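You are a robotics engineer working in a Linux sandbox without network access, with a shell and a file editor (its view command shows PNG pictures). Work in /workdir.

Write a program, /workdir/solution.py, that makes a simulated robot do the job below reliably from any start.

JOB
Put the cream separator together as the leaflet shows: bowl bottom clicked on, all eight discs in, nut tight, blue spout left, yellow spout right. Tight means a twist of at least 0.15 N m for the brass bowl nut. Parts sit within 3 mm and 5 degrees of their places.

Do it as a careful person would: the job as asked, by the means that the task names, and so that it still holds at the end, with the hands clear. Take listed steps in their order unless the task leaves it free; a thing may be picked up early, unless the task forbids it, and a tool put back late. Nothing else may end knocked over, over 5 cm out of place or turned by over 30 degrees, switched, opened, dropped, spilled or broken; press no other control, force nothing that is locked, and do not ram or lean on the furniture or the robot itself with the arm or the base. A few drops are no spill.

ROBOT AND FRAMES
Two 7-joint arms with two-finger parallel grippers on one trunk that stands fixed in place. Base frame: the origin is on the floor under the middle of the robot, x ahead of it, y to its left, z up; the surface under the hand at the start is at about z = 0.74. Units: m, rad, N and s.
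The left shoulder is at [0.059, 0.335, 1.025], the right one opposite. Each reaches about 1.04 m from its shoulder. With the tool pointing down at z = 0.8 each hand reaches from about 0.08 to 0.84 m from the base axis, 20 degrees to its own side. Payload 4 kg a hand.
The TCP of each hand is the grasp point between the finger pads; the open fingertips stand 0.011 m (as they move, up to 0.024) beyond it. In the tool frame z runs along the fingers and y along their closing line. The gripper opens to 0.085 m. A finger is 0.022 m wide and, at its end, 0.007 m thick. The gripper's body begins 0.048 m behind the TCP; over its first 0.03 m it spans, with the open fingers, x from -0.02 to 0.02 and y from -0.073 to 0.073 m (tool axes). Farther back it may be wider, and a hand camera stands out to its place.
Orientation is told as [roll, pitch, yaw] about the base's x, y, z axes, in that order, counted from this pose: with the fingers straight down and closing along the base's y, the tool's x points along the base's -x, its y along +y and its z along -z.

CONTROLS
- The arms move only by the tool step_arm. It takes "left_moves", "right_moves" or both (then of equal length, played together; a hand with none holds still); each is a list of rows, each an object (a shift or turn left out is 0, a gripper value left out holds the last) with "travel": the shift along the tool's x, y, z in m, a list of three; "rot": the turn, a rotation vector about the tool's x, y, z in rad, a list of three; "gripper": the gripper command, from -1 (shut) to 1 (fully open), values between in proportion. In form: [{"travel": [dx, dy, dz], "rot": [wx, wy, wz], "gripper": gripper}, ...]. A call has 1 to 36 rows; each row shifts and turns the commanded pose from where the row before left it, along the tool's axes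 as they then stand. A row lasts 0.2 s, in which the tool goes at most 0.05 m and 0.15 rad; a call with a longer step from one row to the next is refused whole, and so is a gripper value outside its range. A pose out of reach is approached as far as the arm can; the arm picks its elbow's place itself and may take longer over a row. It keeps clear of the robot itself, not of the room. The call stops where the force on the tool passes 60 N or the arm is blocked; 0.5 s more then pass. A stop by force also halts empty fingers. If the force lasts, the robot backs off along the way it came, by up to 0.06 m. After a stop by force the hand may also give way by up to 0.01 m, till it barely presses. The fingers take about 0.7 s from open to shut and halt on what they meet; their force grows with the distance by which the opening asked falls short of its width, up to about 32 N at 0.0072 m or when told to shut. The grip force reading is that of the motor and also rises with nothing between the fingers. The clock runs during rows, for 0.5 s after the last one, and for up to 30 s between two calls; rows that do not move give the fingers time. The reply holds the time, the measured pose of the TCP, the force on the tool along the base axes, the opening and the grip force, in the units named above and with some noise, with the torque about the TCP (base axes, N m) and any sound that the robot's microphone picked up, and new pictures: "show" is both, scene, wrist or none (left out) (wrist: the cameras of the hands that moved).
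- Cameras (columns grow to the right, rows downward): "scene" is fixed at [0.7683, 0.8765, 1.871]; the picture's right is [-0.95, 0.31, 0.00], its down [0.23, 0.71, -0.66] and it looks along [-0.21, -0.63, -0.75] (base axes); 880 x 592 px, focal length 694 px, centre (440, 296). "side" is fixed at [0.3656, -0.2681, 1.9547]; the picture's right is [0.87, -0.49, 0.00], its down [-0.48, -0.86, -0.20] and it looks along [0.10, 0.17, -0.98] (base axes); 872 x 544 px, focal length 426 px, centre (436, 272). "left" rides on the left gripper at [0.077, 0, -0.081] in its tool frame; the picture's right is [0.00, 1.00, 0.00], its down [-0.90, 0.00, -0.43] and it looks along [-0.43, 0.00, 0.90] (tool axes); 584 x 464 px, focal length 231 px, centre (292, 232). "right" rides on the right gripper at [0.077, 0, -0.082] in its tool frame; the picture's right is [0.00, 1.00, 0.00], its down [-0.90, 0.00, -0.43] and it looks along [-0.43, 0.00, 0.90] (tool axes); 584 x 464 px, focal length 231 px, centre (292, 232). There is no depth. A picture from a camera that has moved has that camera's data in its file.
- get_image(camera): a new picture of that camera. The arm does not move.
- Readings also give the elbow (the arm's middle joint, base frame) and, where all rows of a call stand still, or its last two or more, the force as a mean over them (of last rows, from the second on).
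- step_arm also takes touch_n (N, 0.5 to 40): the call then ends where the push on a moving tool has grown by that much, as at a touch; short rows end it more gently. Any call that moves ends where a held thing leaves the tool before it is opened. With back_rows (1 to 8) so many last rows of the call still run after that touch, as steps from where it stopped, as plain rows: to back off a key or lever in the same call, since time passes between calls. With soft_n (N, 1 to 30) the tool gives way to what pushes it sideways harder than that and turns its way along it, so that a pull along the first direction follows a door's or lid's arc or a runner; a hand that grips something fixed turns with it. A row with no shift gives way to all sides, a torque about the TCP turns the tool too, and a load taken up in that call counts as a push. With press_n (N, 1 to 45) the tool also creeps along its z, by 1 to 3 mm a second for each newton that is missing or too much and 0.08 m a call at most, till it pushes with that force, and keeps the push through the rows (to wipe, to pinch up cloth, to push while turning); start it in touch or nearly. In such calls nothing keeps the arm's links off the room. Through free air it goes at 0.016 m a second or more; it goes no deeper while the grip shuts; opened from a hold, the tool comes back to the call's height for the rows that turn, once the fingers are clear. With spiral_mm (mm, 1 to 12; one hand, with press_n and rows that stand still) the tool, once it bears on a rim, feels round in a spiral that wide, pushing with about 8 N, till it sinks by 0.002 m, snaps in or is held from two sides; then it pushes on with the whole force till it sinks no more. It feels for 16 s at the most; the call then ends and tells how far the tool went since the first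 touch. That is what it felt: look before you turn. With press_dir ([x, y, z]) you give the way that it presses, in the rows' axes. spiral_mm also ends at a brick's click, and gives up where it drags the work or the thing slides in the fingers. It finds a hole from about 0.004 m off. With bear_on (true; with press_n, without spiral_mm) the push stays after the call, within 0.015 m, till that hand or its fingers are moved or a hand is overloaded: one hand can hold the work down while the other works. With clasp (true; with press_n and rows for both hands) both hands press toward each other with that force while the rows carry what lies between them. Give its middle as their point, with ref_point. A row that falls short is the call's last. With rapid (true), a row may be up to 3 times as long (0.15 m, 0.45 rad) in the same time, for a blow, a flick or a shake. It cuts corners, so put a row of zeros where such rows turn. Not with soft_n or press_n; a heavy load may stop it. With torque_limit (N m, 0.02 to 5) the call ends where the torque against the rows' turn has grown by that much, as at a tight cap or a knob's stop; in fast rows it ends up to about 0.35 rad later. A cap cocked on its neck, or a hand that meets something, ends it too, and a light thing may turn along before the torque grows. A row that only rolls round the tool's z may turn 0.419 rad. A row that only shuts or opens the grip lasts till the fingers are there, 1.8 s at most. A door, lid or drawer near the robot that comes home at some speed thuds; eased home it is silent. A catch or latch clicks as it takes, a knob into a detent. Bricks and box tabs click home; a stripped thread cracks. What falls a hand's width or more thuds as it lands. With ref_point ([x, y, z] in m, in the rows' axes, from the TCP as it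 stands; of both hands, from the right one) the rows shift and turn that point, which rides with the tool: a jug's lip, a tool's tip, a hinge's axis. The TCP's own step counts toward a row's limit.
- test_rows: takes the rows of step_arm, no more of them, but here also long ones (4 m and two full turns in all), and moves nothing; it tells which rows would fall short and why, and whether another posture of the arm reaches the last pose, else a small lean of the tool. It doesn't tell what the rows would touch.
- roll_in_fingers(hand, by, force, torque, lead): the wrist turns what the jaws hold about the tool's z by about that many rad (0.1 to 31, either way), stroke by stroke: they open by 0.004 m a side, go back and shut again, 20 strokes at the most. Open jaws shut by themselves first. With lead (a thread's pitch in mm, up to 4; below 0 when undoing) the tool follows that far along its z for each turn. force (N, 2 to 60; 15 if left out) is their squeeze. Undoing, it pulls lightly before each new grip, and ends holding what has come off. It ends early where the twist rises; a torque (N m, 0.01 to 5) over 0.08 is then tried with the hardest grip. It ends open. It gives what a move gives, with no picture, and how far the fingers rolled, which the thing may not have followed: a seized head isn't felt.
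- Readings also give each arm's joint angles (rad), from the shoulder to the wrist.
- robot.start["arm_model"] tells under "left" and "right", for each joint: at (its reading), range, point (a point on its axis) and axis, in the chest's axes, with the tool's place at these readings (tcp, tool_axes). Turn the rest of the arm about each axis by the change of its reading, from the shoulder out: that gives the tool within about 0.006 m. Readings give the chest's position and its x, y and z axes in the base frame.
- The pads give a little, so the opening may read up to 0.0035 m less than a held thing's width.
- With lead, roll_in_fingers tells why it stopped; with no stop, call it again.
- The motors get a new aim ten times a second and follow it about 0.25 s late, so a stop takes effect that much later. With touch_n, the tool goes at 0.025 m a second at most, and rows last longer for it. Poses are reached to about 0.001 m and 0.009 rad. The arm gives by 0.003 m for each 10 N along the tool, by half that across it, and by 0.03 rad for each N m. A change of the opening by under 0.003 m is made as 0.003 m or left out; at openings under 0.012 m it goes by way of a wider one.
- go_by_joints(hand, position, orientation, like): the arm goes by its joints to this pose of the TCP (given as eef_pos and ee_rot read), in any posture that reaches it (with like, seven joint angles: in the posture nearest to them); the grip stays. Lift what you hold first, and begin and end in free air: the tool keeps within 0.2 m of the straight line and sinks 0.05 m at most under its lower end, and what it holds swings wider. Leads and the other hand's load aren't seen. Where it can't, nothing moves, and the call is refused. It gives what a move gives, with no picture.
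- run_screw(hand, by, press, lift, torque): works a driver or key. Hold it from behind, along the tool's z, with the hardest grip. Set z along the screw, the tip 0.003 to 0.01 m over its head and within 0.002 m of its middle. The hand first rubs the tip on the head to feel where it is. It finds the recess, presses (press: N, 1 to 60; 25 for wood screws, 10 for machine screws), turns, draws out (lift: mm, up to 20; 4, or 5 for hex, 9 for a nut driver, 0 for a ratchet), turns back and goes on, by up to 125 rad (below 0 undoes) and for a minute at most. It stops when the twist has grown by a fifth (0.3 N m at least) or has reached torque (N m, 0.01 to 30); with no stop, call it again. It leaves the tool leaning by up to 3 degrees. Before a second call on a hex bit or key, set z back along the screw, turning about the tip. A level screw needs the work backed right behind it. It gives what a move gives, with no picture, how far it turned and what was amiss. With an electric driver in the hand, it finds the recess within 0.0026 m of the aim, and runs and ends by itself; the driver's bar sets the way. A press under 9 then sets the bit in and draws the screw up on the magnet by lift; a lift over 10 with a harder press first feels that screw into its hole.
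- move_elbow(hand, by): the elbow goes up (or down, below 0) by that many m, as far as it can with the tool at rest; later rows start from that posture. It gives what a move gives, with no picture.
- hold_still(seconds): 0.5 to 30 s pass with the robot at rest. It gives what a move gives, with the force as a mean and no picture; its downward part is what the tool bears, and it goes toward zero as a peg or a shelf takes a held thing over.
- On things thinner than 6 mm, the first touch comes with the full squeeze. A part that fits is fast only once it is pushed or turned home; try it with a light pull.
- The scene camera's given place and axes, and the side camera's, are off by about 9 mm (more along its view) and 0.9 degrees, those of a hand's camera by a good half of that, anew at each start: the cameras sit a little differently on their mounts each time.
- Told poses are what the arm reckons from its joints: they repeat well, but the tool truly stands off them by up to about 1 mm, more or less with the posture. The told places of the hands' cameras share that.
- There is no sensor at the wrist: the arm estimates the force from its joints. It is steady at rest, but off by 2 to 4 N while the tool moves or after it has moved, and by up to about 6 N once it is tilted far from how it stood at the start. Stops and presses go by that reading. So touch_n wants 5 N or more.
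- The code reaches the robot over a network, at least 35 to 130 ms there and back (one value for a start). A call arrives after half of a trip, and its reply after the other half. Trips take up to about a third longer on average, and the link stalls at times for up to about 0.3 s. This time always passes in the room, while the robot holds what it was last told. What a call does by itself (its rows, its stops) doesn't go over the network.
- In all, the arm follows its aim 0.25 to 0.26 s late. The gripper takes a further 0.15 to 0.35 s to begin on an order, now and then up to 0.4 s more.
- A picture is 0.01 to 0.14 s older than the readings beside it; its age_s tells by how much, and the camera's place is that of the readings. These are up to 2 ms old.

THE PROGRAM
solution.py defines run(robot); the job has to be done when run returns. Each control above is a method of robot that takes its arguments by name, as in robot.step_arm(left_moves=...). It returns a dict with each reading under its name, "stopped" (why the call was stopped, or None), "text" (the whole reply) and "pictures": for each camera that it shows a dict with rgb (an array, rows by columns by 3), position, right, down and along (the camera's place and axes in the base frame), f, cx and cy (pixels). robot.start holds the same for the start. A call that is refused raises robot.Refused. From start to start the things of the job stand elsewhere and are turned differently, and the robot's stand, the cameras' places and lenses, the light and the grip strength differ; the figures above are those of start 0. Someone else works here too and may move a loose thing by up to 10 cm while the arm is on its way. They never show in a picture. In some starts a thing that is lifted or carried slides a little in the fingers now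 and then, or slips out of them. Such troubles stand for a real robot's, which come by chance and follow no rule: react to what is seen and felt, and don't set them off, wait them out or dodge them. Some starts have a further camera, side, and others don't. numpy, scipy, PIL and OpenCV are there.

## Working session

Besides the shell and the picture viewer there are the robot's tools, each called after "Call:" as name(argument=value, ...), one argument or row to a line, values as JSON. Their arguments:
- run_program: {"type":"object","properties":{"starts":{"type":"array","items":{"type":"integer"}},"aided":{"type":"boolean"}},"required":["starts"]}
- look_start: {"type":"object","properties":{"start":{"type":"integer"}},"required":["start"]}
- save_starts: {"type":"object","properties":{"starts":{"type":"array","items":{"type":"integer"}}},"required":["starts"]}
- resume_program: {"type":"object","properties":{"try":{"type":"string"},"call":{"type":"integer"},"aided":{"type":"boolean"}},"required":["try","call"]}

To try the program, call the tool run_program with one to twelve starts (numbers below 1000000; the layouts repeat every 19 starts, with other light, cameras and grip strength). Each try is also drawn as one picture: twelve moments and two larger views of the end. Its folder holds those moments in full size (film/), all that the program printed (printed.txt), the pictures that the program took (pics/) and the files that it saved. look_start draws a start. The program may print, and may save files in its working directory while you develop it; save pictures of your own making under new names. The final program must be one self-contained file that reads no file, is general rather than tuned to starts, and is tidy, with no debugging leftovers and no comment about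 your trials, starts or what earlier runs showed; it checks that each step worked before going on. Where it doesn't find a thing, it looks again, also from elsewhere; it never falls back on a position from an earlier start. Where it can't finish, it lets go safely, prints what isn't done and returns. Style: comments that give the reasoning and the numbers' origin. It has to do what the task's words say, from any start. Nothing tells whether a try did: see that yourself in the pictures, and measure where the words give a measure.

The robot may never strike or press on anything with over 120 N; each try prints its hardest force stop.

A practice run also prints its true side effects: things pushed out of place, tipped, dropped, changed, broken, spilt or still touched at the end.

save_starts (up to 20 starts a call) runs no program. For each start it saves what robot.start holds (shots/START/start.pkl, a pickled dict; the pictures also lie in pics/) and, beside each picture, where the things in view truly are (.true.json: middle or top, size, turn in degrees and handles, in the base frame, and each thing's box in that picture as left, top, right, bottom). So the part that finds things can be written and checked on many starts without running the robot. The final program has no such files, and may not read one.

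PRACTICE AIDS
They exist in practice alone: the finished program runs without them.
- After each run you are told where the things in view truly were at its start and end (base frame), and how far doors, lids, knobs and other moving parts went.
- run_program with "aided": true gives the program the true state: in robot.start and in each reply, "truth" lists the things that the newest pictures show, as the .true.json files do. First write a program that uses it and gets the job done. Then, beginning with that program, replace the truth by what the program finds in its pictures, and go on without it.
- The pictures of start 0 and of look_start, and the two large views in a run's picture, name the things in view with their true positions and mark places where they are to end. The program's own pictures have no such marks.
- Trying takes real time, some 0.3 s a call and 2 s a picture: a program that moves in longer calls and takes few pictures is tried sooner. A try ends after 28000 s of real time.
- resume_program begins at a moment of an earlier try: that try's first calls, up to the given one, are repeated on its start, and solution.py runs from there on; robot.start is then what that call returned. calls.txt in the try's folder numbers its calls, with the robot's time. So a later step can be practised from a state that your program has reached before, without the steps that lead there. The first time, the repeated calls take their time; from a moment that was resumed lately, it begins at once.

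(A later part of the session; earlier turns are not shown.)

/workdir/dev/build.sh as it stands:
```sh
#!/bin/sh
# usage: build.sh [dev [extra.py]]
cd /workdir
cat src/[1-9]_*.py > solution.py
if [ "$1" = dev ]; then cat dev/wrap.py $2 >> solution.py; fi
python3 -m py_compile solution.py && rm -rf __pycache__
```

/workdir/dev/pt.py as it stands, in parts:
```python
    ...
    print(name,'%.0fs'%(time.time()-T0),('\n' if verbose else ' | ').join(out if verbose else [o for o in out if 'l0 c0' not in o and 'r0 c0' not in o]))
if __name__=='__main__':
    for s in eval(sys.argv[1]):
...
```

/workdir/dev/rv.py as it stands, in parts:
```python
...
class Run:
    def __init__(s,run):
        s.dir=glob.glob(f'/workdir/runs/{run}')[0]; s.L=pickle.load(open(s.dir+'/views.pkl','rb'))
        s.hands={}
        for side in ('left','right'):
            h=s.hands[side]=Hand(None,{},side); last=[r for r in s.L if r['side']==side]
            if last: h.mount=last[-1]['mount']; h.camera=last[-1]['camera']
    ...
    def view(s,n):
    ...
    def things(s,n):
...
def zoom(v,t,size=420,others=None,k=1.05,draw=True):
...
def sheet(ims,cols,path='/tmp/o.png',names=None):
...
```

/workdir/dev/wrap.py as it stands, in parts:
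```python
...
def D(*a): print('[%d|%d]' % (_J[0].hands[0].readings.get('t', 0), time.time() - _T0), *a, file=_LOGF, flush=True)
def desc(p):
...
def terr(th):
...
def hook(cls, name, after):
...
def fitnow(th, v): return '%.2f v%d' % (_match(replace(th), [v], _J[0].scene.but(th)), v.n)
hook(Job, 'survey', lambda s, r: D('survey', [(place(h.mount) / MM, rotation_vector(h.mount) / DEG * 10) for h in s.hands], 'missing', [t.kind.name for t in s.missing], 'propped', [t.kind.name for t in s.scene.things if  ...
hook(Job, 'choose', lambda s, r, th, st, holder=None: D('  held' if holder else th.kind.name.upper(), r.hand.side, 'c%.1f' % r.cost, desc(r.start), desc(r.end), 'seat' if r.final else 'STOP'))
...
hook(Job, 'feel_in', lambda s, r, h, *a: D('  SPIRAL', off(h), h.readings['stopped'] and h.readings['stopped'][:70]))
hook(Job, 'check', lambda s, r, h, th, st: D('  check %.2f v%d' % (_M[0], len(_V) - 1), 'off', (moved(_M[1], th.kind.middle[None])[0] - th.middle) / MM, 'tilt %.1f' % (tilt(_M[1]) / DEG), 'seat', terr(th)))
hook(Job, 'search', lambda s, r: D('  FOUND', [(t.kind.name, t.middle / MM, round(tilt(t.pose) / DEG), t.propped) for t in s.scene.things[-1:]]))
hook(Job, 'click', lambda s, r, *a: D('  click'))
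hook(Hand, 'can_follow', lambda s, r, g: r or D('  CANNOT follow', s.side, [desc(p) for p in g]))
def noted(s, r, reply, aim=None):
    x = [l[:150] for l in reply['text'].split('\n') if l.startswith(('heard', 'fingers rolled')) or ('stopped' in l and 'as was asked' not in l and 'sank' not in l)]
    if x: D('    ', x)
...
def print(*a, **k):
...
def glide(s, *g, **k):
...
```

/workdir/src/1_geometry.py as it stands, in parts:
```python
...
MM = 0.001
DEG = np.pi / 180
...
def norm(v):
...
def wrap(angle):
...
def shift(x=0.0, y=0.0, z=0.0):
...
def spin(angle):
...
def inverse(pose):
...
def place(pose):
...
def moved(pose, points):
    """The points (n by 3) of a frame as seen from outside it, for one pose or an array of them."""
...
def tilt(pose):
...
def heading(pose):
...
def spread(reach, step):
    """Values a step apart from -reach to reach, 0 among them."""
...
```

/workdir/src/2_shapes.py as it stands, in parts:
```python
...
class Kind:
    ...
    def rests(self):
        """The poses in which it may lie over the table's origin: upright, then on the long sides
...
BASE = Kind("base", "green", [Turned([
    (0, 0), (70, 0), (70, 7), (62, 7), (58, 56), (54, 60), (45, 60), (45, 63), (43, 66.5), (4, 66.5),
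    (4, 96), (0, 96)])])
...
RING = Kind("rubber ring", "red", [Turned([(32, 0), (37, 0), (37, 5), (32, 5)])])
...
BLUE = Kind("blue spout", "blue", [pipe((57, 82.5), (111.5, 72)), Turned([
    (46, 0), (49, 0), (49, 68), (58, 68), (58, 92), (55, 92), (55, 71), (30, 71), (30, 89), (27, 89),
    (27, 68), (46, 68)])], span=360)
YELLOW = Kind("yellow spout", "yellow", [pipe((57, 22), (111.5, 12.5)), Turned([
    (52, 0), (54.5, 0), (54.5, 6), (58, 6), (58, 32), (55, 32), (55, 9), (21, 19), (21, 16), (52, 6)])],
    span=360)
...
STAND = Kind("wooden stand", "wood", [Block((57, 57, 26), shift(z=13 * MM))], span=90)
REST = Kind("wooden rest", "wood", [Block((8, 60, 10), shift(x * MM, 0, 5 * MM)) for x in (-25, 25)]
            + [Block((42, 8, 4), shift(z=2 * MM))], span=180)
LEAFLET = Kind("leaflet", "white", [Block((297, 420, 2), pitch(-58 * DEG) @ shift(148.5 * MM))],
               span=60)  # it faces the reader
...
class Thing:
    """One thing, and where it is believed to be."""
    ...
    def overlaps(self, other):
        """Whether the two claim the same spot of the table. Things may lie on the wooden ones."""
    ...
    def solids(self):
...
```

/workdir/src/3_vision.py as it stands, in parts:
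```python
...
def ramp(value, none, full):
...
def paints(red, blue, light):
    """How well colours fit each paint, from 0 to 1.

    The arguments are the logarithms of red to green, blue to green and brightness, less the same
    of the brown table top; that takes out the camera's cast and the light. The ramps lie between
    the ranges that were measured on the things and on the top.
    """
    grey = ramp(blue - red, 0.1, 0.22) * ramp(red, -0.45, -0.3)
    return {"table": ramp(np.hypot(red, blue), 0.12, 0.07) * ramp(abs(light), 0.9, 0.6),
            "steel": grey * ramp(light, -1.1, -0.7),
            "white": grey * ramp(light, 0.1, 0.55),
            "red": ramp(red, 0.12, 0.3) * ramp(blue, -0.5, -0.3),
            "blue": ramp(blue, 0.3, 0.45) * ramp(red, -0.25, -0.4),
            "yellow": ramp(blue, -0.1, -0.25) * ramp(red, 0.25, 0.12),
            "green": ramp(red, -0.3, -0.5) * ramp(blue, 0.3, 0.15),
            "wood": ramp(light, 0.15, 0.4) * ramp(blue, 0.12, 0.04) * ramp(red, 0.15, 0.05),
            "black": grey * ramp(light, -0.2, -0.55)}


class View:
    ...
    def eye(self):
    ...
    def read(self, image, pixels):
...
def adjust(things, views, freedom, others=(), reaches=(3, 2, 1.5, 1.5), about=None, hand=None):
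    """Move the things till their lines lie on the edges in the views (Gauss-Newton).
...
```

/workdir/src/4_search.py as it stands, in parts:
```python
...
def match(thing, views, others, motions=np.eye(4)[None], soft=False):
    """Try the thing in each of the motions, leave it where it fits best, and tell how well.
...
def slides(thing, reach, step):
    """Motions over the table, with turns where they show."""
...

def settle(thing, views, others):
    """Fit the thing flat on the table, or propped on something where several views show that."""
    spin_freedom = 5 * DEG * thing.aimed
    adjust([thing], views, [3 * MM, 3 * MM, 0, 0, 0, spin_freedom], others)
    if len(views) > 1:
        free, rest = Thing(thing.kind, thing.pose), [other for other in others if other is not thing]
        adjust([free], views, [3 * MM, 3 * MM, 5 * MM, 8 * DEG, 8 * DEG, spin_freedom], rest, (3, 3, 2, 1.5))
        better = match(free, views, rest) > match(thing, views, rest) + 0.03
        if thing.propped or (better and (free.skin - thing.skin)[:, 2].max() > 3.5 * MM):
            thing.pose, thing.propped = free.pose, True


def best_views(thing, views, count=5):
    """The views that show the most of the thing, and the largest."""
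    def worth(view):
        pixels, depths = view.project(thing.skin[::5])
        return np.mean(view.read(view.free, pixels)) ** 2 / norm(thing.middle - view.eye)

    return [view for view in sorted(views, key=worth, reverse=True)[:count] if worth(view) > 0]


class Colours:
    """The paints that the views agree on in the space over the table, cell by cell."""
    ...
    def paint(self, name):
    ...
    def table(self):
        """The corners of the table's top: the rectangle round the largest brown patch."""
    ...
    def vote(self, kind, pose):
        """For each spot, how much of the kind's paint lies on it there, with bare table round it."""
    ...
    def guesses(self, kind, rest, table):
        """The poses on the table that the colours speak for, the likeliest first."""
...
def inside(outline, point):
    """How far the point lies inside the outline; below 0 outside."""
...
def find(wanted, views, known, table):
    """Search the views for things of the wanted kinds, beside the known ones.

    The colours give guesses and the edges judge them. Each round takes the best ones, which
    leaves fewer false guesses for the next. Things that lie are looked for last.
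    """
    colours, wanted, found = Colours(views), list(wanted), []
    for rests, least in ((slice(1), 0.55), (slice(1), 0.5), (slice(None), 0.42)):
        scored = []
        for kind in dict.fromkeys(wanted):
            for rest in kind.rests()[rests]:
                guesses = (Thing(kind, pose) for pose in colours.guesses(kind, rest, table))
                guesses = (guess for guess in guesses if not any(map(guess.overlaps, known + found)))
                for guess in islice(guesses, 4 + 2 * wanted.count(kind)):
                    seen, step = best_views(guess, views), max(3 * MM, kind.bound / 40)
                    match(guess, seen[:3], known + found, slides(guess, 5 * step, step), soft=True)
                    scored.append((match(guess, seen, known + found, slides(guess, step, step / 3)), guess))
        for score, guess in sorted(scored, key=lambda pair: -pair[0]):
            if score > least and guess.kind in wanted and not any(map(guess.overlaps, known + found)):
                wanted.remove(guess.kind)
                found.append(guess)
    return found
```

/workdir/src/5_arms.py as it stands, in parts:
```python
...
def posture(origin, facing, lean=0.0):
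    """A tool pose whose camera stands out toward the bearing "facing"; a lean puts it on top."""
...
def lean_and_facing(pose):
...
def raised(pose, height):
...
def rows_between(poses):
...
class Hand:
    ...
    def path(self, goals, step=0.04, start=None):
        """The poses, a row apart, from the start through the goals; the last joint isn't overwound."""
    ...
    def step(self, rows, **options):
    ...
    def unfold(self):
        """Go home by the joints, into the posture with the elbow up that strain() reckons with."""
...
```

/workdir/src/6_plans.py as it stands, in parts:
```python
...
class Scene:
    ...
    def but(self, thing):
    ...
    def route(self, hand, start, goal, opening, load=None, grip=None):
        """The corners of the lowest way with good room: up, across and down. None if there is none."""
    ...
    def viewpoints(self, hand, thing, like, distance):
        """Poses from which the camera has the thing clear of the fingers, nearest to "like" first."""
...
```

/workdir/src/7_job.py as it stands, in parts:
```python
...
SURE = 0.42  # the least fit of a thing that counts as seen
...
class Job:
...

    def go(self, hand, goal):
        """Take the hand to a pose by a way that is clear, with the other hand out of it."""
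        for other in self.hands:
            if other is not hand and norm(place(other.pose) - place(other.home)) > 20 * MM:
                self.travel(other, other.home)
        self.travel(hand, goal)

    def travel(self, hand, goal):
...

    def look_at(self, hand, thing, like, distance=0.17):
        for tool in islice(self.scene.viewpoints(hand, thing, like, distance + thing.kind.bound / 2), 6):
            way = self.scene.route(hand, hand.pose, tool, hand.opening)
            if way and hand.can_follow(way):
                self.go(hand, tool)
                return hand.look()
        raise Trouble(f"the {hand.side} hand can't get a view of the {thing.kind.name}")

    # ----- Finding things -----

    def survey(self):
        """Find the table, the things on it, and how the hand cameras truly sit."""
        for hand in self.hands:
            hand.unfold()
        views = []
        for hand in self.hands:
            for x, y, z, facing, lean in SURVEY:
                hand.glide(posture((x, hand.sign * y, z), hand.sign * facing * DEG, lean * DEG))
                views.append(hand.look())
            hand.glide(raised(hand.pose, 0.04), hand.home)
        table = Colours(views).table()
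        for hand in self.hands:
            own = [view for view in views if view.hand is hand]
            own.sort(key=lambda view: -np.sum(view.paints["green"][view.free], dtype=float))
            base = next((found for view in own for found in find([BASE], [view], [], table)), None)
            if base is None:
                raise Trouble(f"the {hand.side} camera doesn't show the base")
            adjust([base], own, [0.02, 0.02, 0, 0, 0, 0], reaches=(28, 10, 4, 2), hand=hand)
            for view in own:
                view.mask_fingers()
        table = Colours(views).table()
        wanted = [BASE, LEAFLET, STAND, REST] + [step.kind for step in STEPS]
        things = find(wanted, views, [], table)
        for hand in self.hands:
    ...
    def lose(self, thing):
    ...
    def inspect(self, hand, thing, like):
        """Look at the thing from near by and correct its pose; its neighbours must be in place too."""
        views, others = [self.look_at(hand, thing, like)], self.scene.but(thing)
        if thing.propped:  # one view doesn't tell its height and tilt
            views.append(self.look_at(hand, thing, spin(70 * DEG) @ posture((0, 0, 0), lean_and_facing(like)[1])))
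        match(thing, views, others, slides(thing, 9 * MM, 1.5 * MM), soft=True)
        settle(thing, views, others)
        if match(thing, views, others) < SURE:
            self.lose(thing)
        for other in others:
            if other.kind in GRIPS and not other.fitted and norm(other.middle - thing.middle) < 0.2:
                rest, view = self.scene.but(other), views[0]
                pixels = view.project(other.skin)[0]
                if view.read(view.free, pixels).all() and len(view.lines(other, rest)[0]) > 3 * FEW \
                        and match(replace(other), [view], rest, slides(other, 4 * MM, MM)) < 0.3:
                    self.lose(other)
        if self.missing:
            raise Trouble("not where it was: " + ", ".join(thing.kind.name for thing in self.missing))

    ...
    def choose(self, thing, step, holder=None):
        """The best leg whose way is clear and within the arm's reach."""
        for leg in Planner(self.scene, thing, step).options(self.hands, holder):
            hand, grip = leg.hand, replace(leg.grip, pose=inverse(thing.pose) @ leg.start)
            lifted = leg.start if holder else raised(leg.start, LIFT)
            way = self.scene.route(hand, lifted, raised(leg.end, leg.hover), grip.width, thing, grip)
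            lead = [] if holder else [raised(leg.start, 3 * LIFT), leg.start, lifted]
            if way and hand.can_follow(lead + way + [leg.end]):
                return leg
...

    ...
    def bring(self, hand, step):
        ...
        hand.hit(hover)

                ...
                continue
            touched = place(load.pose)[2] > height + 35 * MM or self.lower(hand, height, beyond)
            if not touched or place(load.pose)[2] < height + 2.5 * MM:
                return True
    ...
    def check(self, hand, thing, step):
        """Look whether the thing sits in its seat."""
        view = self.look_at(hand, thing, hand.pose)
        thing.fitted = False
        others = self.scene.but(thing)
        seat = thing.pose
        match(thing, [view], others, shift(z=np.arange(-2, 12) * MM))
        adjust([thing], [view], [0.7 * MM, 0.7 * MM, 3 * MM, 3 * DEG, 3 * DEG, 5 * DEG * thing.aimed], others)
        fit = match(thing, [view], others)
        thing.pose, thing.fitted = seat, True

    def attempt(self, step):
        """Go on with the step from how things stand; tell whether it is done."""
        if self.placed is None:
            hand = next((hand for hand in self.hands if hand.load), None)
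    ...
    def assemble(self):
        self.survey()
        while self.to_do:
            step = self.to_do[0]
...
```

```bash
cd /workdir; python3 - <<'E'
def sub(f,a,b):
    s=open(f).read(); assert s.count(a)==1,(f,a,s.count(a)); open(f,'w').write(s.replace(a,b))
sub('src/4_search.py','''def settle(thing, views, others):
    """Fit the thing flat on the table, or propped on something where several views show that."""
    spin_freedom = 5 * DEG * thing.aimed
    adjust([thing], views, [3 * MM, 3 * MM, 0, 0, 0, spin_freedom], others)
''','''def find_pipe(spout, views, others):
    """Turn a spout to where its pipe is seen, and tell how well that fits. The pipe is too small a
    share of the whole to be found with it."""
    kind, fits = replace(spout.kind, solids=spout.kind.solids[:1]), []
    others = [other for other in others if other is not spout]
    for pose in spout.pose @ spin(np.arange(0, 360, 6) * DEG):
        alone, turns = Thing(kind, pose), pose @ spin(spread(3, 1) * DEG) @ inverse(pose)
        fits.append((match(alone, views, others + [replace(spout, pose=pose)], turns), alone.pose))
    fit, pose = max(fits, key=lambda pair: pair[0])
    if fit > 0.3:
        spout.pose = pose
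    return fit


def settle(thing, views, others):
    """Fit the thing flat on the table, or propped on something where several views show that."""
    spin_freedom = 5 * DEG * thing.aimed
    adjust([thing], views, [3 * MM, 3 * MM, 0, 0, 0, spin_freedom], others)
''')
E
cat > /tmp/a.py <<'E'
exec(open('/workdir/dev/rv.py').read())
R=Run('018_start32'); V=[R.view(n) for n in range(12)]; T=R.things(12)
def prof(t,views,T):
    kind=replace(t.kind,solids=t.kind.solids[:1]); o=[x for x in T if x is not t]; f=[]
    for pose in t.pose@spin(np.arange(0,360,6)*DEG):
        a=Thing(kind,pose); f.append(match(a,views,o+[replace(t,pose=pose)],pose@spin(spread(3,1)*DEG)@inverse(pose)))
    f=np.array(f); i=f.argmax(); far=abs(wrap((np.arange(60)-i)*6*DEG))>20*DEG
    return 'best %.2f at %d; next %.2f'%(f[i],wrap(heading(t.pose)+i*6*DEG)/DEG,f[far].max())
for k in (BLUE,YELLOW):
    t=[t for t in T if t.kind is k][0]; t0=time.time(); print(k.name,heading(t.pose)/DEG,prof(t,best_views(t,V),T),time.time()-t0)
for n in (66,67,68,69):
    T2=R.things(n); t=[t for t in T2 if t.kind is BLUE][0]; print(n,prof(t,[R.view(n)],T2))
C=Colours(V); tab=C.table(); base=[t for t in T if t.kind is BASE][0]; ring=[t for t in T if t.kind is RING][0]
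for g in C.guesses(REST,REST.rests()[0],tab)[:10]:
    t=Thing(REST,g); s=best_views(t,V); o=[x.kind.name for x in T if t.overlaps(x)]
    match(t,s[:3],T,slides(t,.015,.003),soft=True); f=match(t,s,T,slides(t,.003,.001))
    print((place(g)-place(base.pose))/MM,round(heading(g)/DEG),(place(t.pose)-place(base.pose))/MM,round(heading(t.pose)/DEG),o,round(f,2))
T21=R.things(21); r2=[t for t in T21 if t.kind is RING][0]
sheet([zoom(v,ring,400,T,2,False) for v in best_views(ring,V,2)+[R.view(17),R.view(18)]]+[zoom(R.view(21),r2,400,T21,1.5,d) for d in (False,True)]+[zoom(R.view(n),r2,400,T21,1.5,False) for n in (25,29)],4)
E
python3 /tmp/a.py
```

```text
blue spout -42.94182087647881 best 0.58 at 83; next 0.11 0.41469836235046387
yellow spout 137.54222770287114 best 0.49 at 137; next 0.11 0.421877384185791
66 best 0.14 at 83; next 0.05
67 best 0.12 at 95; next 0.10
68 best 0.20 at -95; next 0.15
69 best 0.13 at 162; next 0.11
[-154.3  -17.     0. ] 10 [-152.3  -21.     0. ] 0 ['wooden stand'] 0.41
[  13.7 -605.     0. ] -90 [  27.7 -610.     0. ] -89 [] 0.23
[   7.7 -575.     0. ] -70 [  -6.3 -593.     0. ] -80 [] 0.1
[-178.3  607.     0. ] -90 [-163.3  613.     0. ] -91 [] 0.17
[-208.3  565.     0. ] 0 [-211.3  571.     0. ] 0 [] 0.25
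[-178.3  583.     0. ] 0 [-166.3  590.     0. ] -12 [] 0.05
[ 103.7 -611.     0. ] -90 [ 121.7 -611.     0. ] -91 [] 0.26
[ 151.7 -611.     0. ] -90 [ 135.7 -611.     0. ] -91 [] 0.26
[  7.7 469.    0. ] -70 [ 22.7 454.    0. ] -74 [] 0.06
[ 37.7 613.    0. ] 90 [ 43.7 612.    0. ] 90 [] 0.19
```

View /tmp/o.png

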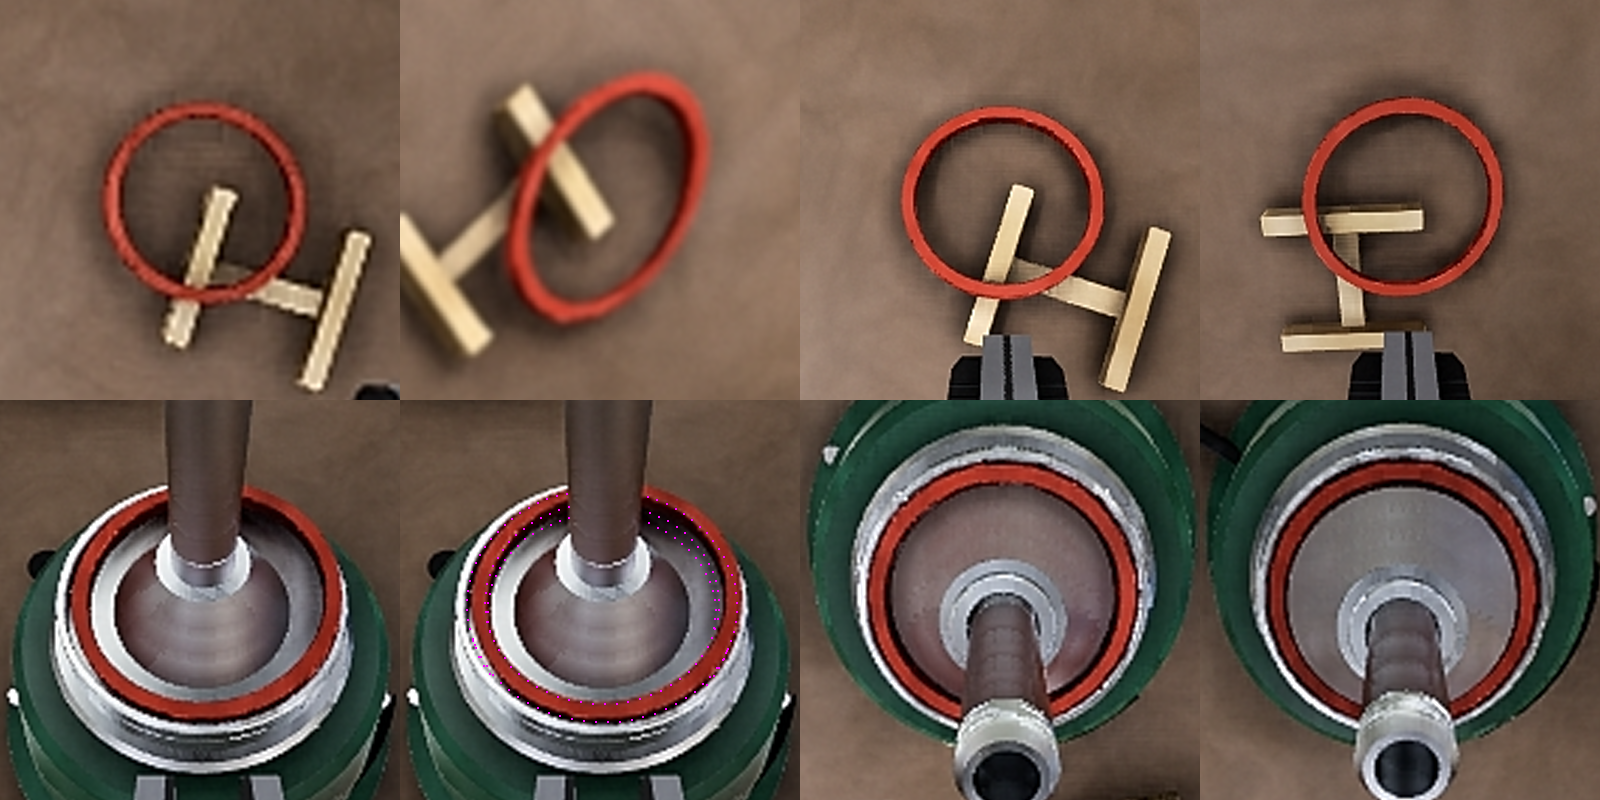

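```bash
cd /workdir; cat > /tmp/a.py <<'E'
exec(open('/workdir/dev/rv.py').read())
R=Run('018_start32'); V=[R.view(n) for n in range(12)]; T=R.things(12)
C=Colours(V); tab=C.table(); base=[t for t in T if t.kind is BASE][0]
G=C.guesses(REST,REST.rests()[0],tab); p=place(base.pose)+[.005,.376,0]
print(len(G),[(i,(place(g)-p)/MM) for i,g in enumerate(G) if norm(place(g)-p)<.05])
c=np.unravel_index(norm(C.floor-p).argmin(),C.floor.shape[:2])
vs=np.array([C.vote(REST,spin(a*DEG)@REST.rests()[0]) for a in range(-90,91,10)]); print(vs.max(0)[c[0]-3:c[0]+4,c[1]-3:c[1]+4]*100)
print([round(inside(tab,place(g))/MM) for g in G[:40]])
print(C.paint('wood')[1][c[0]-7:c[0]+8,c[1]-7:c[1]+8]*10)
E
python3 /tmp/a.py
```

```text
64 [(12, array([ 26.7, -33. ,   0. ])), (29, array([ -3.3, -45. ,   0. ]))]
[[26.8 27.5 26.5 28.2 30.  30.4 30.6]
 [24.4 24.6 24.2 25.4 27.9 29.9 31.4]
 [24.  22.8 23.9 25.2 29.1 30.3 32.3]
 [23.7 22.4 23.3 26.7 30.2 30.9 31.5]
 [24.  24.6 23.9 26.4 29.8 32.  31.3]
 [25.3 24.7 24.  24.  27.6 31.3 31.5]
 [27.2 24.5 23.7 21.4 25.  30.4 31.9]]
[78, 24, 54, 24, 24, 48, 18, 18, 162, 18, 18, 24, 264, 18, 18, 18, 18, 48, 18, 72, 24, 60, 18, 18, 60, 54, 138, 264, 228, 234, 18, -6, 18, 234, 18, 228, 24, -6, 24, 24]
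[[ 2.5  2.8  2.6  2.3  1.9  2.2  0.8  1.1  1.6  1.7  1.9  2.4  2.4  2.1  2.4]
 [ 2.6  3.   2.7  2.6  2.2  2.3  1.3  1.2  1.4  1.7  1.9  2.2  1.8  1.6  2.1]
 [ 2.5  3.   3.2  3.2  2.8  2.9  2.1  1.9  1.1  1.5  1.9  1.8  1.5  1.6  2.2]
 [ 2.1  2.5  3.   2.9  2.9  2.   1.9  1.3  2.2  2.9  3.5  3.4  3.3  2.7  3. ]
 [ 1.9  2.3  2.5  2.8  3.1  2.3  2.6  2.7  2.9  2.7  2.8  2.9  3.1  3.6  3.7]
 [ 2.2  2.7  2.6  2.4  2.6  2.1  2.3  2.7  2.8  3.   2.9  3.3  3.3  3.5  3.7]
 [ 2.4  2.1  2.1  1.5  1.1  0.8  1.2  1.8  2.7  3.   3.   3.3  3.6  3.3  4. ]
 [ 2.   1.7  0.9  0.3  0.   2.4  2.6  1.4  2.2  2.6  2.7  3.6  3.7  3.6  3.7]
 [ 1.1  0.6  0.   0.   0.   9.2  5.3  0.2  1.1  1.5  2.8  3.6  3.3  3.5  3.8]
 [ 0.2  0.   0.   0.   0.   9.8  5.6  0.   0.1  1.1  2.3  3.1  3.2  3.2  3.6]
 [ 0.   0.   0.   0.   0.   6.   1.5  0.   0.   0.3  1.   2.3  2.9  2.8  4.6]
 [ 1.8  0.   0.   0.   0.   0.5  0.   0.   0.   0.   0.   1.4  1.9  3.   4. ]
 [ 8.2  3.8  0.   0.   0.   9.   2.5  0.   0.   0.   0.   0.   2.2  2.6  3.2]
 [ 0.   0.   0.   0.   0.  10.   1.5  0.   0.   0.   0.   0.   0.7  2.1  2.8]
 [ 0.   0.   0.   0.   0.  10.   1.8  0.   0.   0.   0.   0.   0.2  1.4  2.5]]
```

```bash
cd /workdir; python3 - <<'E'
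def sub(f,a,b):
    s=open(f).read(); assert s.count(a)==1,(f,a,s.count(a)); open(f,'w').write(s.replace(a,b))
sub('src/3_vision.py','"wood": ramp(light, 0.15, 0.4)','"wood": ramp(light, 0.3, 0.55)')
f='src/4_search.py'
s=open(f).read()
a=s.index('def settle('); b=s.index('def best_views(')
s=s[:a]+'''def settle(thing, views, others):
    """Fit the thing flat on the table, or propped on something where several views show that.
    Tell how well it fits."""
    spin_freedom, others = 5 * DEG * thing.aimed, [other for other in others if other is not thing]
    adjust([thing], views, [3 * MM, 3 * MM, 0, 0, 0, spin_freedom], others)
    if len(views) > 1:
        free = replace(thing, propped=True)
        adjust([free], views, [3 * MM, 3 * MM, 5 * MM, 8 * DEG, 8 * DEG, spin_freedom], others, (3, 3, 2, 1.5))
        better = match(free, views, others) > match(thing, views, others) + 0.03
        if thing.propped or (better and (free.skin - thing.skin)[:, 2].max() > 3.5 * MM):
            thing.pose, thing.propped = free.pose, True
    return fit_of(thing, views, others)


'''+s[b:]
a=s.index('def find_pipe('); b=s.index('def settle(')
s=s[:a]+'''def fit_of(thing, views, others):
    """How well the thing fits where it is. A spout is first turned to where its pipe is seen,
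    which is too small a share of the whole to be found with it; without the pipe it doesn't fit."""
    if thing.kind.span < 360:
        return match(thing, views, others)
    kind, fits = replace(thing.kind, solids=thing.kind.solids[:1]), []
    for pose in thing.pose @ spin(np.arange(0, 360, 6) * DEG):
        alone, turns = Thing(kind, pose), pose @ spin(spread(3, 1) * DEG) @ inverse(pose)
        fits.append((match(alone, views, [replace(thing, pose=pose), *others], turns), alone.pose))
    fit, pose = max(fits, key=lambda pair: pair[0])
    if fit < 0.25:
        return fit
    thing.pose = pose
    return match(thing, views, others)


'''+s[b:]
s=s.replace('''    for rests, least in ((slice(1), 0.55), (slice(1), 0.5), (slice(None), 0.42)):''','''    for rests, least, tries in ((slice(1), 0.55, 4), (slice(1), 0.5, 8), (slice(None), 0.42, 12)):''')
s=s.replace('islice(guesses, 4 + 2 * wanted.count(kind))','islice(guesses, tries + 2 * wanted.count(kind))')
open(f,'w').write(s)

f='src/7_job.py'
sub(f,'''    def go(self, hand, goal):
        """Take the hand to a pose by a way that is clear, with the other hand out of it."""
        for other in self.hands:
            if other is not hand and norm(place(other.pose) - place(other.home)) > 20 * MM:
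                self.travel(other, other.home)
        self.travel(hand, goal)
''','''    def make_way(self, hand):
        """Send the other hand home."""
        for other in self.hands:
            if other is not hand and norm(place(other.pose) - place(other.home)) > 20 * MM:
                self.travel(other, other.home)

    def can_follow(self, hand, goals):
        self.make_way(hand)  # the robot counts the other arm as in the way
        return hand.can_follow(goals)

    def go(self, hand, goal):
        """Take the hand to a pose by a way that is clear."""
        self.make_way(hand)
        self.travel(hand, goal)
''')
sub(f,'''    def look_at(self, hand, thing, like, distance=0.17):
        for tool in islice(self.scene.viewpoints(hand, thing, like, distance + thing.kind.bound / 2), 6):
            way = self.scene.route(hand, hand.pose, tool, hand.opening)
            if way and hand.can_follow(way):''','''    def look_at(self, hand, thing, like, distance=0.14):
        for tool in islice(self.scene.viewpoints(hand, thing, like, distance + 1.2 * thing.kind.bound), 6):
            way = self.scene.route(hand, hand.pose, tool, hand.opening)
            if way and self.can_follow(hand, way):''')
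sub(f,'''            if way and hand.can_follow(lead + way + [leg.end]):''','''            if way and self.can_follow(hand, lead + way + [leg.end]):''')
sub(f,'''        """Find the table, the things on it, and how the hand cameras truly sit."""
        for hand in self.hands:
            hand.unfold()''','''        """Take pictures of the whole table."""
        for hand in self.hands:
            hand.unfold()''')
sub(f,'''            hand.glide(raised(hand.pose, 0.04), hand.home)
        table = Colours(views).table()
''','''            hand.glide(raised(hand.pose, 0.04), hand.home)
        return views

    def take_stock(self, views):
        """Find the table, the things on it, and how the hand cameras truly sit."""
        table = Colours(views).table()
''')
sub(f,'        self.survey()\n','        self.take_stock(self.survey())\n')
sub(f,'''        views, others = [self.look_at(hand, thing, like)], self.scene.but(thing)
        if thing.propped:  # one view doesn't tell its height and tilt
            views.append(self.look_at(hand, thing, spin(70 * DEG) @ posture((0, 0, 0), lean_and_facing(like)[1])))
        match(thing, views, others, slides(thing, 9 * MM, 1.5 * MM), soft=True)
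        settle(thing, views, others)
        if match(thing, views, others) < SURE:
            self.lose(thing)
''','''        views, others, believed = [], self.scene.but(thing), thing.pose
        for views in self.look_round(hand, thing, like):
            if len(views) > thing.propped:  # one view doesn't tell a propped thing's height and tilt
                thing.pose = believed
                match(thing, views, others, slides(thing, 9 * MM, 1.5 * MM), soft=True)
                if settle(thing, views, others) > SURE:
                    break
        else:
            self.lose(thing)
''')
sub(f,'''    # ----- Finding things -----
''','''    def look_round(self, hand, thing, like):
        """Views of the thing, more of them each time: the first like that pose, then from the sides."""
        views = [self.look_at(hand, thing, like)]
        yield views
        for angle in (70, -70):
            views.append(self.look_at(hand, thing, posture((0, 0, 0), lean_and_facing(like)[1] + angle * DEG)))
            yield views

    # ----- Finding things -----
''')
sub(f,'''        view = self.look_at(hand, thing, hand.pose)
        thing.fitted = False
        others = self.scene.but(thing)
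        seat = thing.pose
        match(thing, [view], others, shift(z=np.arange(-2, 12) * MM))
        adjust([thing], [view], [0.7 * MM, 0.7 * MM, 3 * MM, 3 * DEG, 3 * DEG, 5 * DEG * thing.aimed], others)
        fit = match(thing, [view], others)
        thing.pose, thing.fitted = seat, True
''','''        others = self.scene.but(thing)
        for views in self.look_round(hand, thing, hand.pose):
            seen = replace(thing)
            match(seen, views, others, shift(z=np.arange(-2, 12) * MM))
            adjust([seen], views, [MM, MM, 3 * MM, 4 * DEG, 4 * DEG, 5 * DEG * thing.aimed], others)
            fit = fit_of(seen, views, others)
            self.report(thing, seen, fit, views)
            if len(views) > 1:
                break
''')
sub(f,'''            if not touched or place(load.pose)[2] < height + 2.5 * MM:''','''            if not touched or place(load.pose)[2] < height + (1.3 if step.kind is RING else 2.5) * MM:''')

f='dev/wrap.py'
sub(f,"hook(Job, 'survey', lambda s, r: D(","hook(Job, 'take_stock', lambda s, r, v: D(")
s=open(f).read()
a=s.index("hook(Job, 'check'"); b=s.index("hook(Job, 'search'")
s=s[:a]+'''Job.report = lambda s, th, seen, fit, views: D('  check%d %.2f v%d' % (len(views), fit, len(_V) - 1), 'off', (seen.middle - th.middle) / MM, 'tilt %.1f' % (tilt(seen.pose) / DEG), 'turn %d' % (wrap(heading(seen.pose) - heading(th.pose)) / DEG) * th.aimed, 'seat', terr(th))
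'''+s[b:]
a=s.index("hook(Hand, 'can_follow'"); b=s.index("def noted")
s=s[:a]+'''def why(s, g):
    poses = s.path(g); poses = poses[np.unique(np.linspace(0, len(poses) - 1, 37).round().astype(int))]
    try: return s.robot.test_rows(**{s.side + '_moves': rows_between(poses)})['text'].replace('\\n', ' ')[:170]
    except Exception as e: return repr(e)[:150]
hook(Hand, 'can_follow', lambda s, r, g: r or D('  CANNOT', s.side, desc(g[0]), desc(g[-1]), why(s, g)))
'''+s[b:]
open(f,'w').write(s)
E
cat > dev/rs.py <<'E'
"""replay take_stock on recorded surveys: python3 dev/rs.py glob..."""
exec(open('/workdir/dev/rv.py').read())
import os
def stock(d):
    R=Run(os.path.basename(d)); J=Job.__new__(Job); J.hands=list(R.hands.values())
    for h in J.hands: h.mount=np.eye(4)
    V=[R.view(n) for n in range(12)]; J.take_stock(V); return R,J,V
if __name__=='__main__':
  for g in sys.argv[1:]:
    for d in sorted(glob.glob('/workdir/runs/'+g)):
        if not os.path.exists(d+'/views.pkl'): continue
        t0=time.time(); R,J,V=stock(d); T=J.scene.things; have=[t.kind for t in T]
        fits={}
        for t in T: fits[t.kind.name]=min(fits.get(t.kind.name,1),match(replace(t),best_views(t,V),J.scene.but(t)))
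        errs=[]
        for tr in {tuple(x['centre']):x for r in R.L[:12] for x in r['truth'] if 'centre' in x}.values():
            errs.append(min(norm(moved(t.pose,(t.kind.middle+[.0275*(t.kind.span==360),0,0])[None])[0]-tr['centre']) for t in T))
        print(os.path.basename(d),'%.0fs'%(time.time()-t0),'lack',[k.name for k in (REST,STAND,LEAFLET) if k not in have]+[t.kind.name for t in J.missing],'propped',[t.kind.name for t in T if t.propped],'maxerr %.1f'%(max(errs or [0])/MM),{k:round(float(f),2) for k,f in fits.items() if f<.53})
E
python3 dev/rs.py '015*' '018*'; dev/build.sh dev
```

```text
015_start29 15s lack [] propped ['leaflet'] maxerr 1.1 {}
015_start30 15s lack [] propped [] maxerr 1.4 {}
015_start31 15s lack [] propped [] maxerr 1.7 {'plug': 0.5}
018_start32 14s lack [] propped ['rubber ring'] maxerr 2.9 {}
```

Call:
run_program(
  starts=[33,34,35,36,37,38],
  aided=true,
)

```text
start 33: the program ran to its end; ended at 59 s after 28 calls; force stops 0; side effects: none; picture: runs/019_start33/film.png
truly, at the start (base frame, m): red rubber ring middle [0.733, 0.278, 0.748], turned -31.0 degrees; separator disc middle [0.44, -0.034, 0.753], turned 68.0 degrees; separator disc middle [0.459, 0.089, 0.753], turned 25.0 degrees; separator disc middle [0.455, 0.179, 0.753], turned -4.0 degrees; separator disc middle [0.451, 0.279, 0.753], turned -113.0 degrees; separator disc middle [0.543, -0.034, 0.753], turned -29.0 degrees; separator disc middle [0.551, 0.093, 0.753], turned -95.0 degrees; separator disc middle [0.58, 0.225, 0.753], turned -100.0 degrees; separator disc middle [0.612, 0.384, 0.753], turned -72.0 degrees; white top disc middle [0.777, 0.163, 0.758], turned 176.0 degrees; separator bowl hood middle [0.664, 0.102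, 0.784], turned -97.0 degrees; blue skim spout middle [0.542, -0.295, 0.786], turned -110.0 degrees; yellow cream spout middle [0.512, -0.509, 0.756], turned 26.0 degrees; white float chamber middle [0.838, -0.319, 0.76], turned 1.0 degrees; red float middle [0.872, -0.163, 0.75], turned -44.0 degrees; steel milk tank middle [0.745, -0.554, 0.773], turned -51.0 degrees
truly, at the end (base frame, m): red rubber ring middle [0.733, 0.278, 0.748], turned -31.0 degrees; separator disc middle [0.44, -0.034, 0.753], turned 68.0 degrees; separator disc middle [0.459, 0.089, 0.753], turned 25.0 degrees; separator disc middle [0.455, 0.179, 0.753], turned -4.0 degrees; separator disc middle [0.451, 0.279, 0.753], turned -113.0 degrees; separator disc middle [0.543, -0.034, 0.753], turned -29.0 degrees; separator disc middle [0.551, 0.093, 0.753], turned -95.0 degrees; separator disc middle [0.58, 0.225, 0.753], turned -100.0 degrees; separator disc middle [0.612, 0.384, 0.753], turned -72.0 degrees; white top disc middle [0.777, 0.163, 0.758], turned 176.0 degrees; separator bowl hood middle [0.664, 0.102, 0.784], turned -97.0 degrees; blue skim spout middle [0.542, -0.295, 0.786], turned -110.0 degrees; yellow cream spout middle [0.512, -0.509, 0.756], turned 26.0 degrees; white float chamber middle [0.838, -0.319, 0.76], turned 1.0 degrees; red float middle [0.872, -0.163, 0.75], turned -44.0 degrees; steel milk tank middle [0.745, -0.554, 0.773], turned -51.0 degrees
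Gave up: the left camera doesn't show the base. Not done: bowl bottom, rubber ring, disc, disc, disc, disc, disc, disc, disc, disc, top disc, hood, nut, blue spout, yellow spout, float chamber, float, tank, plug

start 34: the program ran to its end; ended at 134 s after 67 calls; force stops 0; side effects: none; picture: runs/019_start34/film.png
truly, at the start (base frame, m): red rubber ring middle [0.633, 0.378, 0.742], turned -152.0 degrees; separator disc middle [0.36, 0.035, 0.753], turned 110.0 degrees; separator disc middle [0.355, 0.213, 0.753], turned -37.0 degrees; separator disc middle [0.364, 0.354, 0.753], turned 170.0 degrees; separator disc middle [0.455, 0.484, 0.753], turned 54.0 degrees; separator disc middle [0.456, 0.083, 0.753], turned -86.0 degrees; separator disc middle [0.456, 0.174, 0.753], turned -98.0 degrees; separator disc middle [0.449, 0.291, 0.753], turned -90.0 degrees; separator disc middle [0.448, 0.392, 0.753], turned -90.0 degrees; white top disc middle [0.667, 0.249, 0.758], turned -108.0 degrees; separator bowl hood middle [0.543, 0.235, 0.784], turned -90.0 degrees; blue skim spout middle [0.385, -0.203, 0.786], turned 87.0 degrees; yellow cream spout middle [0.404, -0.478, 0.756], turned -124.0 degrees; white float chamber middle [0.748, -0.093, 0.76], turned 148.0 degrees; red float middle [0.523, -0.208, 0.75], turned -115.0 degrees; steel milk tank middle [0.709, -0.329, 0.773], turned -17.0 degrees
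truly, at the end (base frame, m): red rubber ring middle [0.633, 0.378, 0.742], turned -152.0 degrees; separator disc middle [0.36, 0.035, 0.753], turned 110.0 degrees; separator disc middle [0.355, 0.213, 0.753], turned -37.0 degrees; separator disc middle [0.364, 0.354, 0.753], turned 170.0 degrees; separator disc middle [0.455, 0.484, 0.753], turned 54.0 degrees; separator disc middle [0.456, 0.083, 0.753], turned -86.0 degrees; separator disc middle [0.456, 0.174, 0.753], turned -98.0 degrees; separator disc middle [0.449, 0.291, 0.753], turned -90.0 degrees; separator disc middle [0.448, 0.392, 0.753], turned -90.0 degrees; white top disc middle [0.667, 0.249, 0.758], turned -108.0 degrees; separator bowl hood middle [0.543, 0.235, 0.784], turned -90.0 degrees; blue skim spout middle [0.385, -0.203, 0.786], turned 87.0 degrees; yellow cream spout middle [0.404, -0.478, 0.756], turned -124.0 degrees; white float chamber middle [0.748, -0.093, 0.76], turned 148.0 degrees; red float middle [0.523, -0.208, 0.75], turned -115.0 degrees; steel milk tank middle [0.709, -0.329, 0.773], turned -17.0 degrees
        ~~~~~~~~~~~~~~~~~~~~~~~~~~~~~~~~~~~~~~~~~~~~~~~~~~~~~~~~~~~~~~~~^~~~~~~~~~
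TypeError: can't multiply sequence by non-int of type 'numpy.bool'

start 35: the program ran to its end; ended at 151 s after 72 calls; force stops 0; side effects: none; picture: runs/019_start35/film.png
truly, at the start (base frame, m): red rubber ring middle [0.631, 0.358, 0.748], turned -67.0 degrees; separator disc middle [0.399, 0.012, 0.753], turned -95.0 degrees; separator disc middle [0.412, 0.132, 0.753], turned 70.0 degrees; separator disc middle [0.41, 0.242, 0.753], turned -94.0 degrees; separator disc middle [0.486, 0.424, 0.753], turned 112.0 degrees; separator disc middle [0.489, 0.014, 0.753], turned -82.0 degrees; separator disc middle [0.504, 0.125, 0.753], turned -74.0 degrees; separator disc middle [0.505, 0.224, 0.753], turned -101.0 degrees; separator disc middle [0.511, 0.319, 0.753], turned -99.0 degrees; white top disc middle [0.623, 0.194, 0.758], turned 97.0 degrees; separator bowl hood middle [0.814, -0.102, 0.784], turned 93.0 degrees; blue skim spout middle [0.43, -0.293, 0.786], turned 79.0 degrees; yellow cream spout middle [0.462, -0.509, 0.756], turned -175.0 degrees; white float chamber middle [0.705, -0.261, 0.76], turned -55.0 degrees; red float middle [0.556, -0.259, 0.75], turned 19.0 degrees; steel milk tank middle [0.772, -0.534, 0.773], turned -146.0 degrees
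truly, at the end (base frame, m): red rubber ring middle [0.631, 0.358, 0.748], turned -67.0 degrees; separator disc middle [0.399, 0.012, 0.753], turned -95.0 degrees; separator disc middle [0.412, 0.132, 0.753], turned 70.0 degrees; separator disc middle [0.41, 0.242, 0.753], turned -94.0 degrees; separator disc middle [0.486, 0.424, 0.753], turned 112.0 degrees; separator disc middle [0.489, 0.014, 0.753], turned -82.0 degrees; separator disc middle [0.504, 0.125, 0.753], turned -74.0 degrees; separator disc middle [0.505, 0.224, 0.753], turned -101.0 degrees; separator disc middle [0.511, 0.319, 0.753], turned -99.0 degrees; white top disc middle [0.623, 0.194, 0.758], turned 97.0 degrees; separator bowl hood middle [0.814, -0.102, 0.784], turned 93.0 degrees; blue skim spout middle [0.43, -0.293, 0.786], turned 79.0 degrees; yellow cream spout middle [0.462, -0.509, 0.756], turned -175.0 degrees; white float chamber middle [0.705, -0.261, 0.76], turned -55.0 degrees; red float middle [0.556, -0.259, 0.75], turned 19.0 degrees; steel milk tank middle [0.772, -0.534, 0.773], turned -146.0 degrees
        ~~~~~~~~~~~~~~~~~~~~~~~~~~~~~~~~~~~~~~~~~~~~~~~~~~~~~~~~~~~~~~~~^~~~~~~~~~
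TypeError: can't multiply sequence by non-int of type 'numpy.bool'

start 36: the program ran to its end; ended at 253 s after 140 calls; force stops 0; side effects: none; picture: runs/019_start36/film.png
truly, at the start (base frame, m): red rubber ring middle [0.647, 0.453, 0.742], turned 141.0 degrees; separator disc middle [0.334, 0.099, 0.753], turned 87.0 degrees; separator disc middle [0.346, 0.186, 0.753], turned -102.0 degrees; separator disc middle [0.352, 0.32, 0.753], turned 77.0 degrees; separator disc middle [0.414, 0.548, 0.753], turned -176.0 degrees; separator disc middle [0.446, 0.124, 0.753], turned 15.0 degrees; separator disc middle [0.454, 0.237, 0.753], turned -85.0 degrees; separator disc middle [0.44, 0.325, 0.753], turned -86.0 degrees; separator disc middle [0.411, 0.449, 0.753], turned 139.0 degrees; white top disc middle [0.647, 0.303, 0.758], turned 126.0 degrees; separator bowl hood middle [0.544, 0.275, 0.784], turned -90.0 degrees; blue skim spout middle [0.429, -0.161, 0.786], turned -86.0 degrees; yellow cream spout middle [0.499, -0.423, 0.756], turned 110.0 degrees; white float chamber middle [0.765, -0.167, 0.76], turned -77.0 degrees; red float middle [0.591, -0.125, 0.75], turned 17.0 degrees; steel milk tank middle [0.756, -0.343, 0.773], turned 112.0 degrees
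truly, at the end (base frame, m): red rubber ring middle [0.647, 0.453, 0.742], turned 141.0 degrees; separator disc middle [0.334, 0.099, 0.753], turned 87.0 degrees; separator disc middle [0.346, 0.186, 0.753], turned -102.0 degrees; separator disc middle [0.352, 0.32, 0.753], turned 77.0 degrees; separator disc middle [0.414, 0.548, 0.753], turned -176.0 degrees; separator disc middle [0.446, 0.124, 0.753], turned 15.0 degrees; separator disc middle [0.454, 0.237, 0.753], turned -85.0 degrees; separator disc middle [0.44, 0.325, 0.753], turned -86.0 degrees; separator disc middle [0.411, 0.449, 0.753], turned 139.0 degrees; white top disc middle [0.647, 0.303, 0.758], turned 126.0 degrees; separator bowl hood middle [0.544, 0.275, 0.784], turned -90.0 degrees; blue skim spout middle [0.429, -0.161, 0.786], turned -86.0 degrees; yellow cream spout middle [0.499, -0.423, 0.756], turned 110.0 degrees; white float chamber middle [0.765, -0.167, 0.76], turned -77.0 degrees; red float middle [0.591, -0.125, 0.75], turned 17.0 degrees; steel milk tank middle [0.756, -0.343, 0.773], turned 112.0 degrees
bowl bottom: not found: disc, disc, disc
bowl bottom: not found: disc, disc, disc
bowl bottom: not found: disc, disc, disc
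bowl bottom: not found: disc, disc, disc
bowl bottom: not found: disc, disc, disc
bowl bottom: not found: disc, disc, disc
bowl bottom: not found: disc, disc, disc
bowl bottom: not found: disc, disc, disc
Gave up: the bowl bottom wouldn't go in. Not done: bowl bottom, rubber ring, disc, disc, disc, disc, disc, disc, disc, disc, top disc, hood, nut, blue spout, yellow spout, float chamber, float, tank, plug

start 37: the program ran to its end; ended at 123 s after 63 calls; force stops 0; side effects: none; picture: runs/019_start37/film.png
truly, at the start (base frame, m): red rubber ring middle [0.665, 0.502, 0.742], turned 60.0 degrees; separator disc middle [0.435, 0.138, 0.753], turned -39.0 degrees; separator disc middle [0.443, 0.249, 0.753], turned -95.0 degrees; separator disc middle [0.448, 0.331, 0.753], turned -94.0 degrees; separator disc middle [0.458, 0.425, 0.753], turned 130.0 degrees; separator disc middle [0.527, 0.115, 0.753], turned 91.0 degrees; separator disc middle [0.56, 0.237, 0.753], turned -95.0 degrees; separator disc middle [0.542, 0.322, 0.753], turned -102.0 degrees; separator disc middle [0.561, 0.428, 0.753], turned -92.0 degrees; white top disc middle [0.675, 0.31, 0.758], turned -71.0 degrees; separator bowl hood middle [0.775, 0.044, 0.784], turned -175.0 degrees; blue skim spout middle [0.488, -0.188, 0.786], turned -80.0 degrees; yellow cream spout middle [0.526, -0.381, 0.756], turned 32.0 degrees; white float chamber middle [0.86, -0.167, 0.76], turned -171.0 degrees; red float middle [0.699, -0.191, 0.75], turned 105.0 degrees; steel milk tank middle [0.78, -0.44, 0.773], turned 12.0 degrees
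truly, at the end (base frame, m): red rubber ring middle [0.665, 0.502, 0.742], turned 60.0 degrees; separator disc middle [0.435, 0.138, 0.753], turned -39.0 degrees; separator disc middle [0.443, 0.249, 0.753], turned -95.0 degrees; separator disc middle [0.448, 0.331, 0.753], turned -94.0 degrees; separator disc middle [0.458, 0.425, 0.753], turned 130.0 degrees; separator disc middle [0.527, 0.115, 0.753], turned 91.0 degrees; separator disc middle [0.56, 0.237, 0.753], turned -95.0 degrees; separator disc middle [0.542, 0.322, 0.753], turned -102.0 degrees; separator disc middle [0.561, 0.428, 0.753], turned -92.0 degrees; white top disc middle [0.675, 0.31, 0.758], turned -71.0 degrees; separator bowl hood middle [0.775, 0.044, 0.784], turned -175.0 degrees; blue skim spout middle [0.488, -0.188, 0.786], turned -80.0 degrees; yellow cream spout middle [0.526, -0.381, 0.756], turned 32.0 degrees; white float chamber middle [0.86, -0.167, 0.76], turned -171.0 degrees; red float middle [0.699, -0.191, 0.75], turned 105.0 degrees; steel milk tank middle [0.78, -0.44, 0.773], turned 12.0 degrees
        ~~~~~~~~~~~~~~~~~~~~~~~~~~~~~~~~~~~~~~~~~~~~~~~~~~~~~~~~~~~~~~~~^~~~~~~~~~
TypeError: can't multiply sequence by non-int of type 'numpy.bool'

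start 38: the program ran to its end; ended at 140 s after 70 calls; force stops 0; side effects: none; picture: runs/019_start38/film.png
truly, at the start (base frame, m): red rubber ring middle [0.745, 0.288, 0.742], turned -81.0 degrees; separator disc middle [0.444, -0.046, 0.753], turned 99.0 degrees; separator disc middle [0.454, 0.143, 0.753], turned -173.0 degrees; separator disc middle [0.426, 0.234, 0.753], turned -94.0 degrees; separator disc middle [0.494, 0.368, 0.753], turned 121.0 degrees; separator disc middle [0.542, -0.039, 0.753], turned -163.0 degrees; separator disc middle [0.54, 0.102, 0.753], turned -94.0 degrees; separator disc middle [0.523, 0.232, 0.753], turned -7.0 degrees; separator disc middle [0.619, 0.344, 0.753], turned -34.0 degrees; white top disc middle [0.772, 0.171, 0.758], turned -125.0 degrees; separator bowl hood middle [0.648, 0.144, 0.784], turned -91.0 degrees; blue skim spout middle [0.467, -0.339, 0.786], turned -112.0 degrees; yellow cream spout middle [0.504, -0.588, 0.756], turned -107.0 degrees; white float chamber middle [0.806, -0.314, 0.76], turned -18.0 degrees; red float middle [0.76, -0.12, 0.75], turned -51.0 degrees; steel milk tank middle [0.676, -0.552, 0.773], turned 87.0 degrees
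truly, at the end (base frame, m): red rubber ring middle [0.745, 0.288, 0.742], turned -81.0 degrees; separator disc middle [0.444, -0.046, 0.753], turned 99.0 degrees; separator disc middle [0.454, 0.143, 0.753], turned -173.0 degrees; separator disc middle [0.426, 0.234, 0.753], turned -94.0 degrees; separator disc middle [0.494, 0.368, 0.753], turned 121.0 degrees; separator disc middle [0.542, -0.039, 0.753], turned -163.0 degrees; separator disc middle [0.54, 0.102, 0.753], turned -94.0 degrees; separator disc middle [0.523, 0.232, 0.753], turned -7.0 degrees; separator disc middle [0.619, 0.344, 0.753], turned -34.0 degrees; white top disc middle [0.772, 0.171, 0.758], turned -125.0 degrees; separator bowl hood middle [0.648, 0.144, 0.784], turned -91.0 degrees; blue skim spout middle [0.467, -0.339, 0.786], turned -112.0 degrees; yellow cream spout middle [0.504, -0.588, 0.756], turned -107.0 degrees; white float chamber middle [0.806, -0.314, 0.76], turned -18.0 degrees; red float middle [0.76, -0.12, 0.75], turned -51.0 degrees; steel milk tank middle [0.676, -0.552, 0.773], turned 87.0 degrees
        ~~~~~~~~~~~~~~~~~~~~~~~~~~~~~~~~~~~~~~~~~~~~~~~~~~~~~~~~~~~~~~~~^~~~~~~~~~
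TypeError: can't multiply sequence by non-int of type 'numpy.bool'
```

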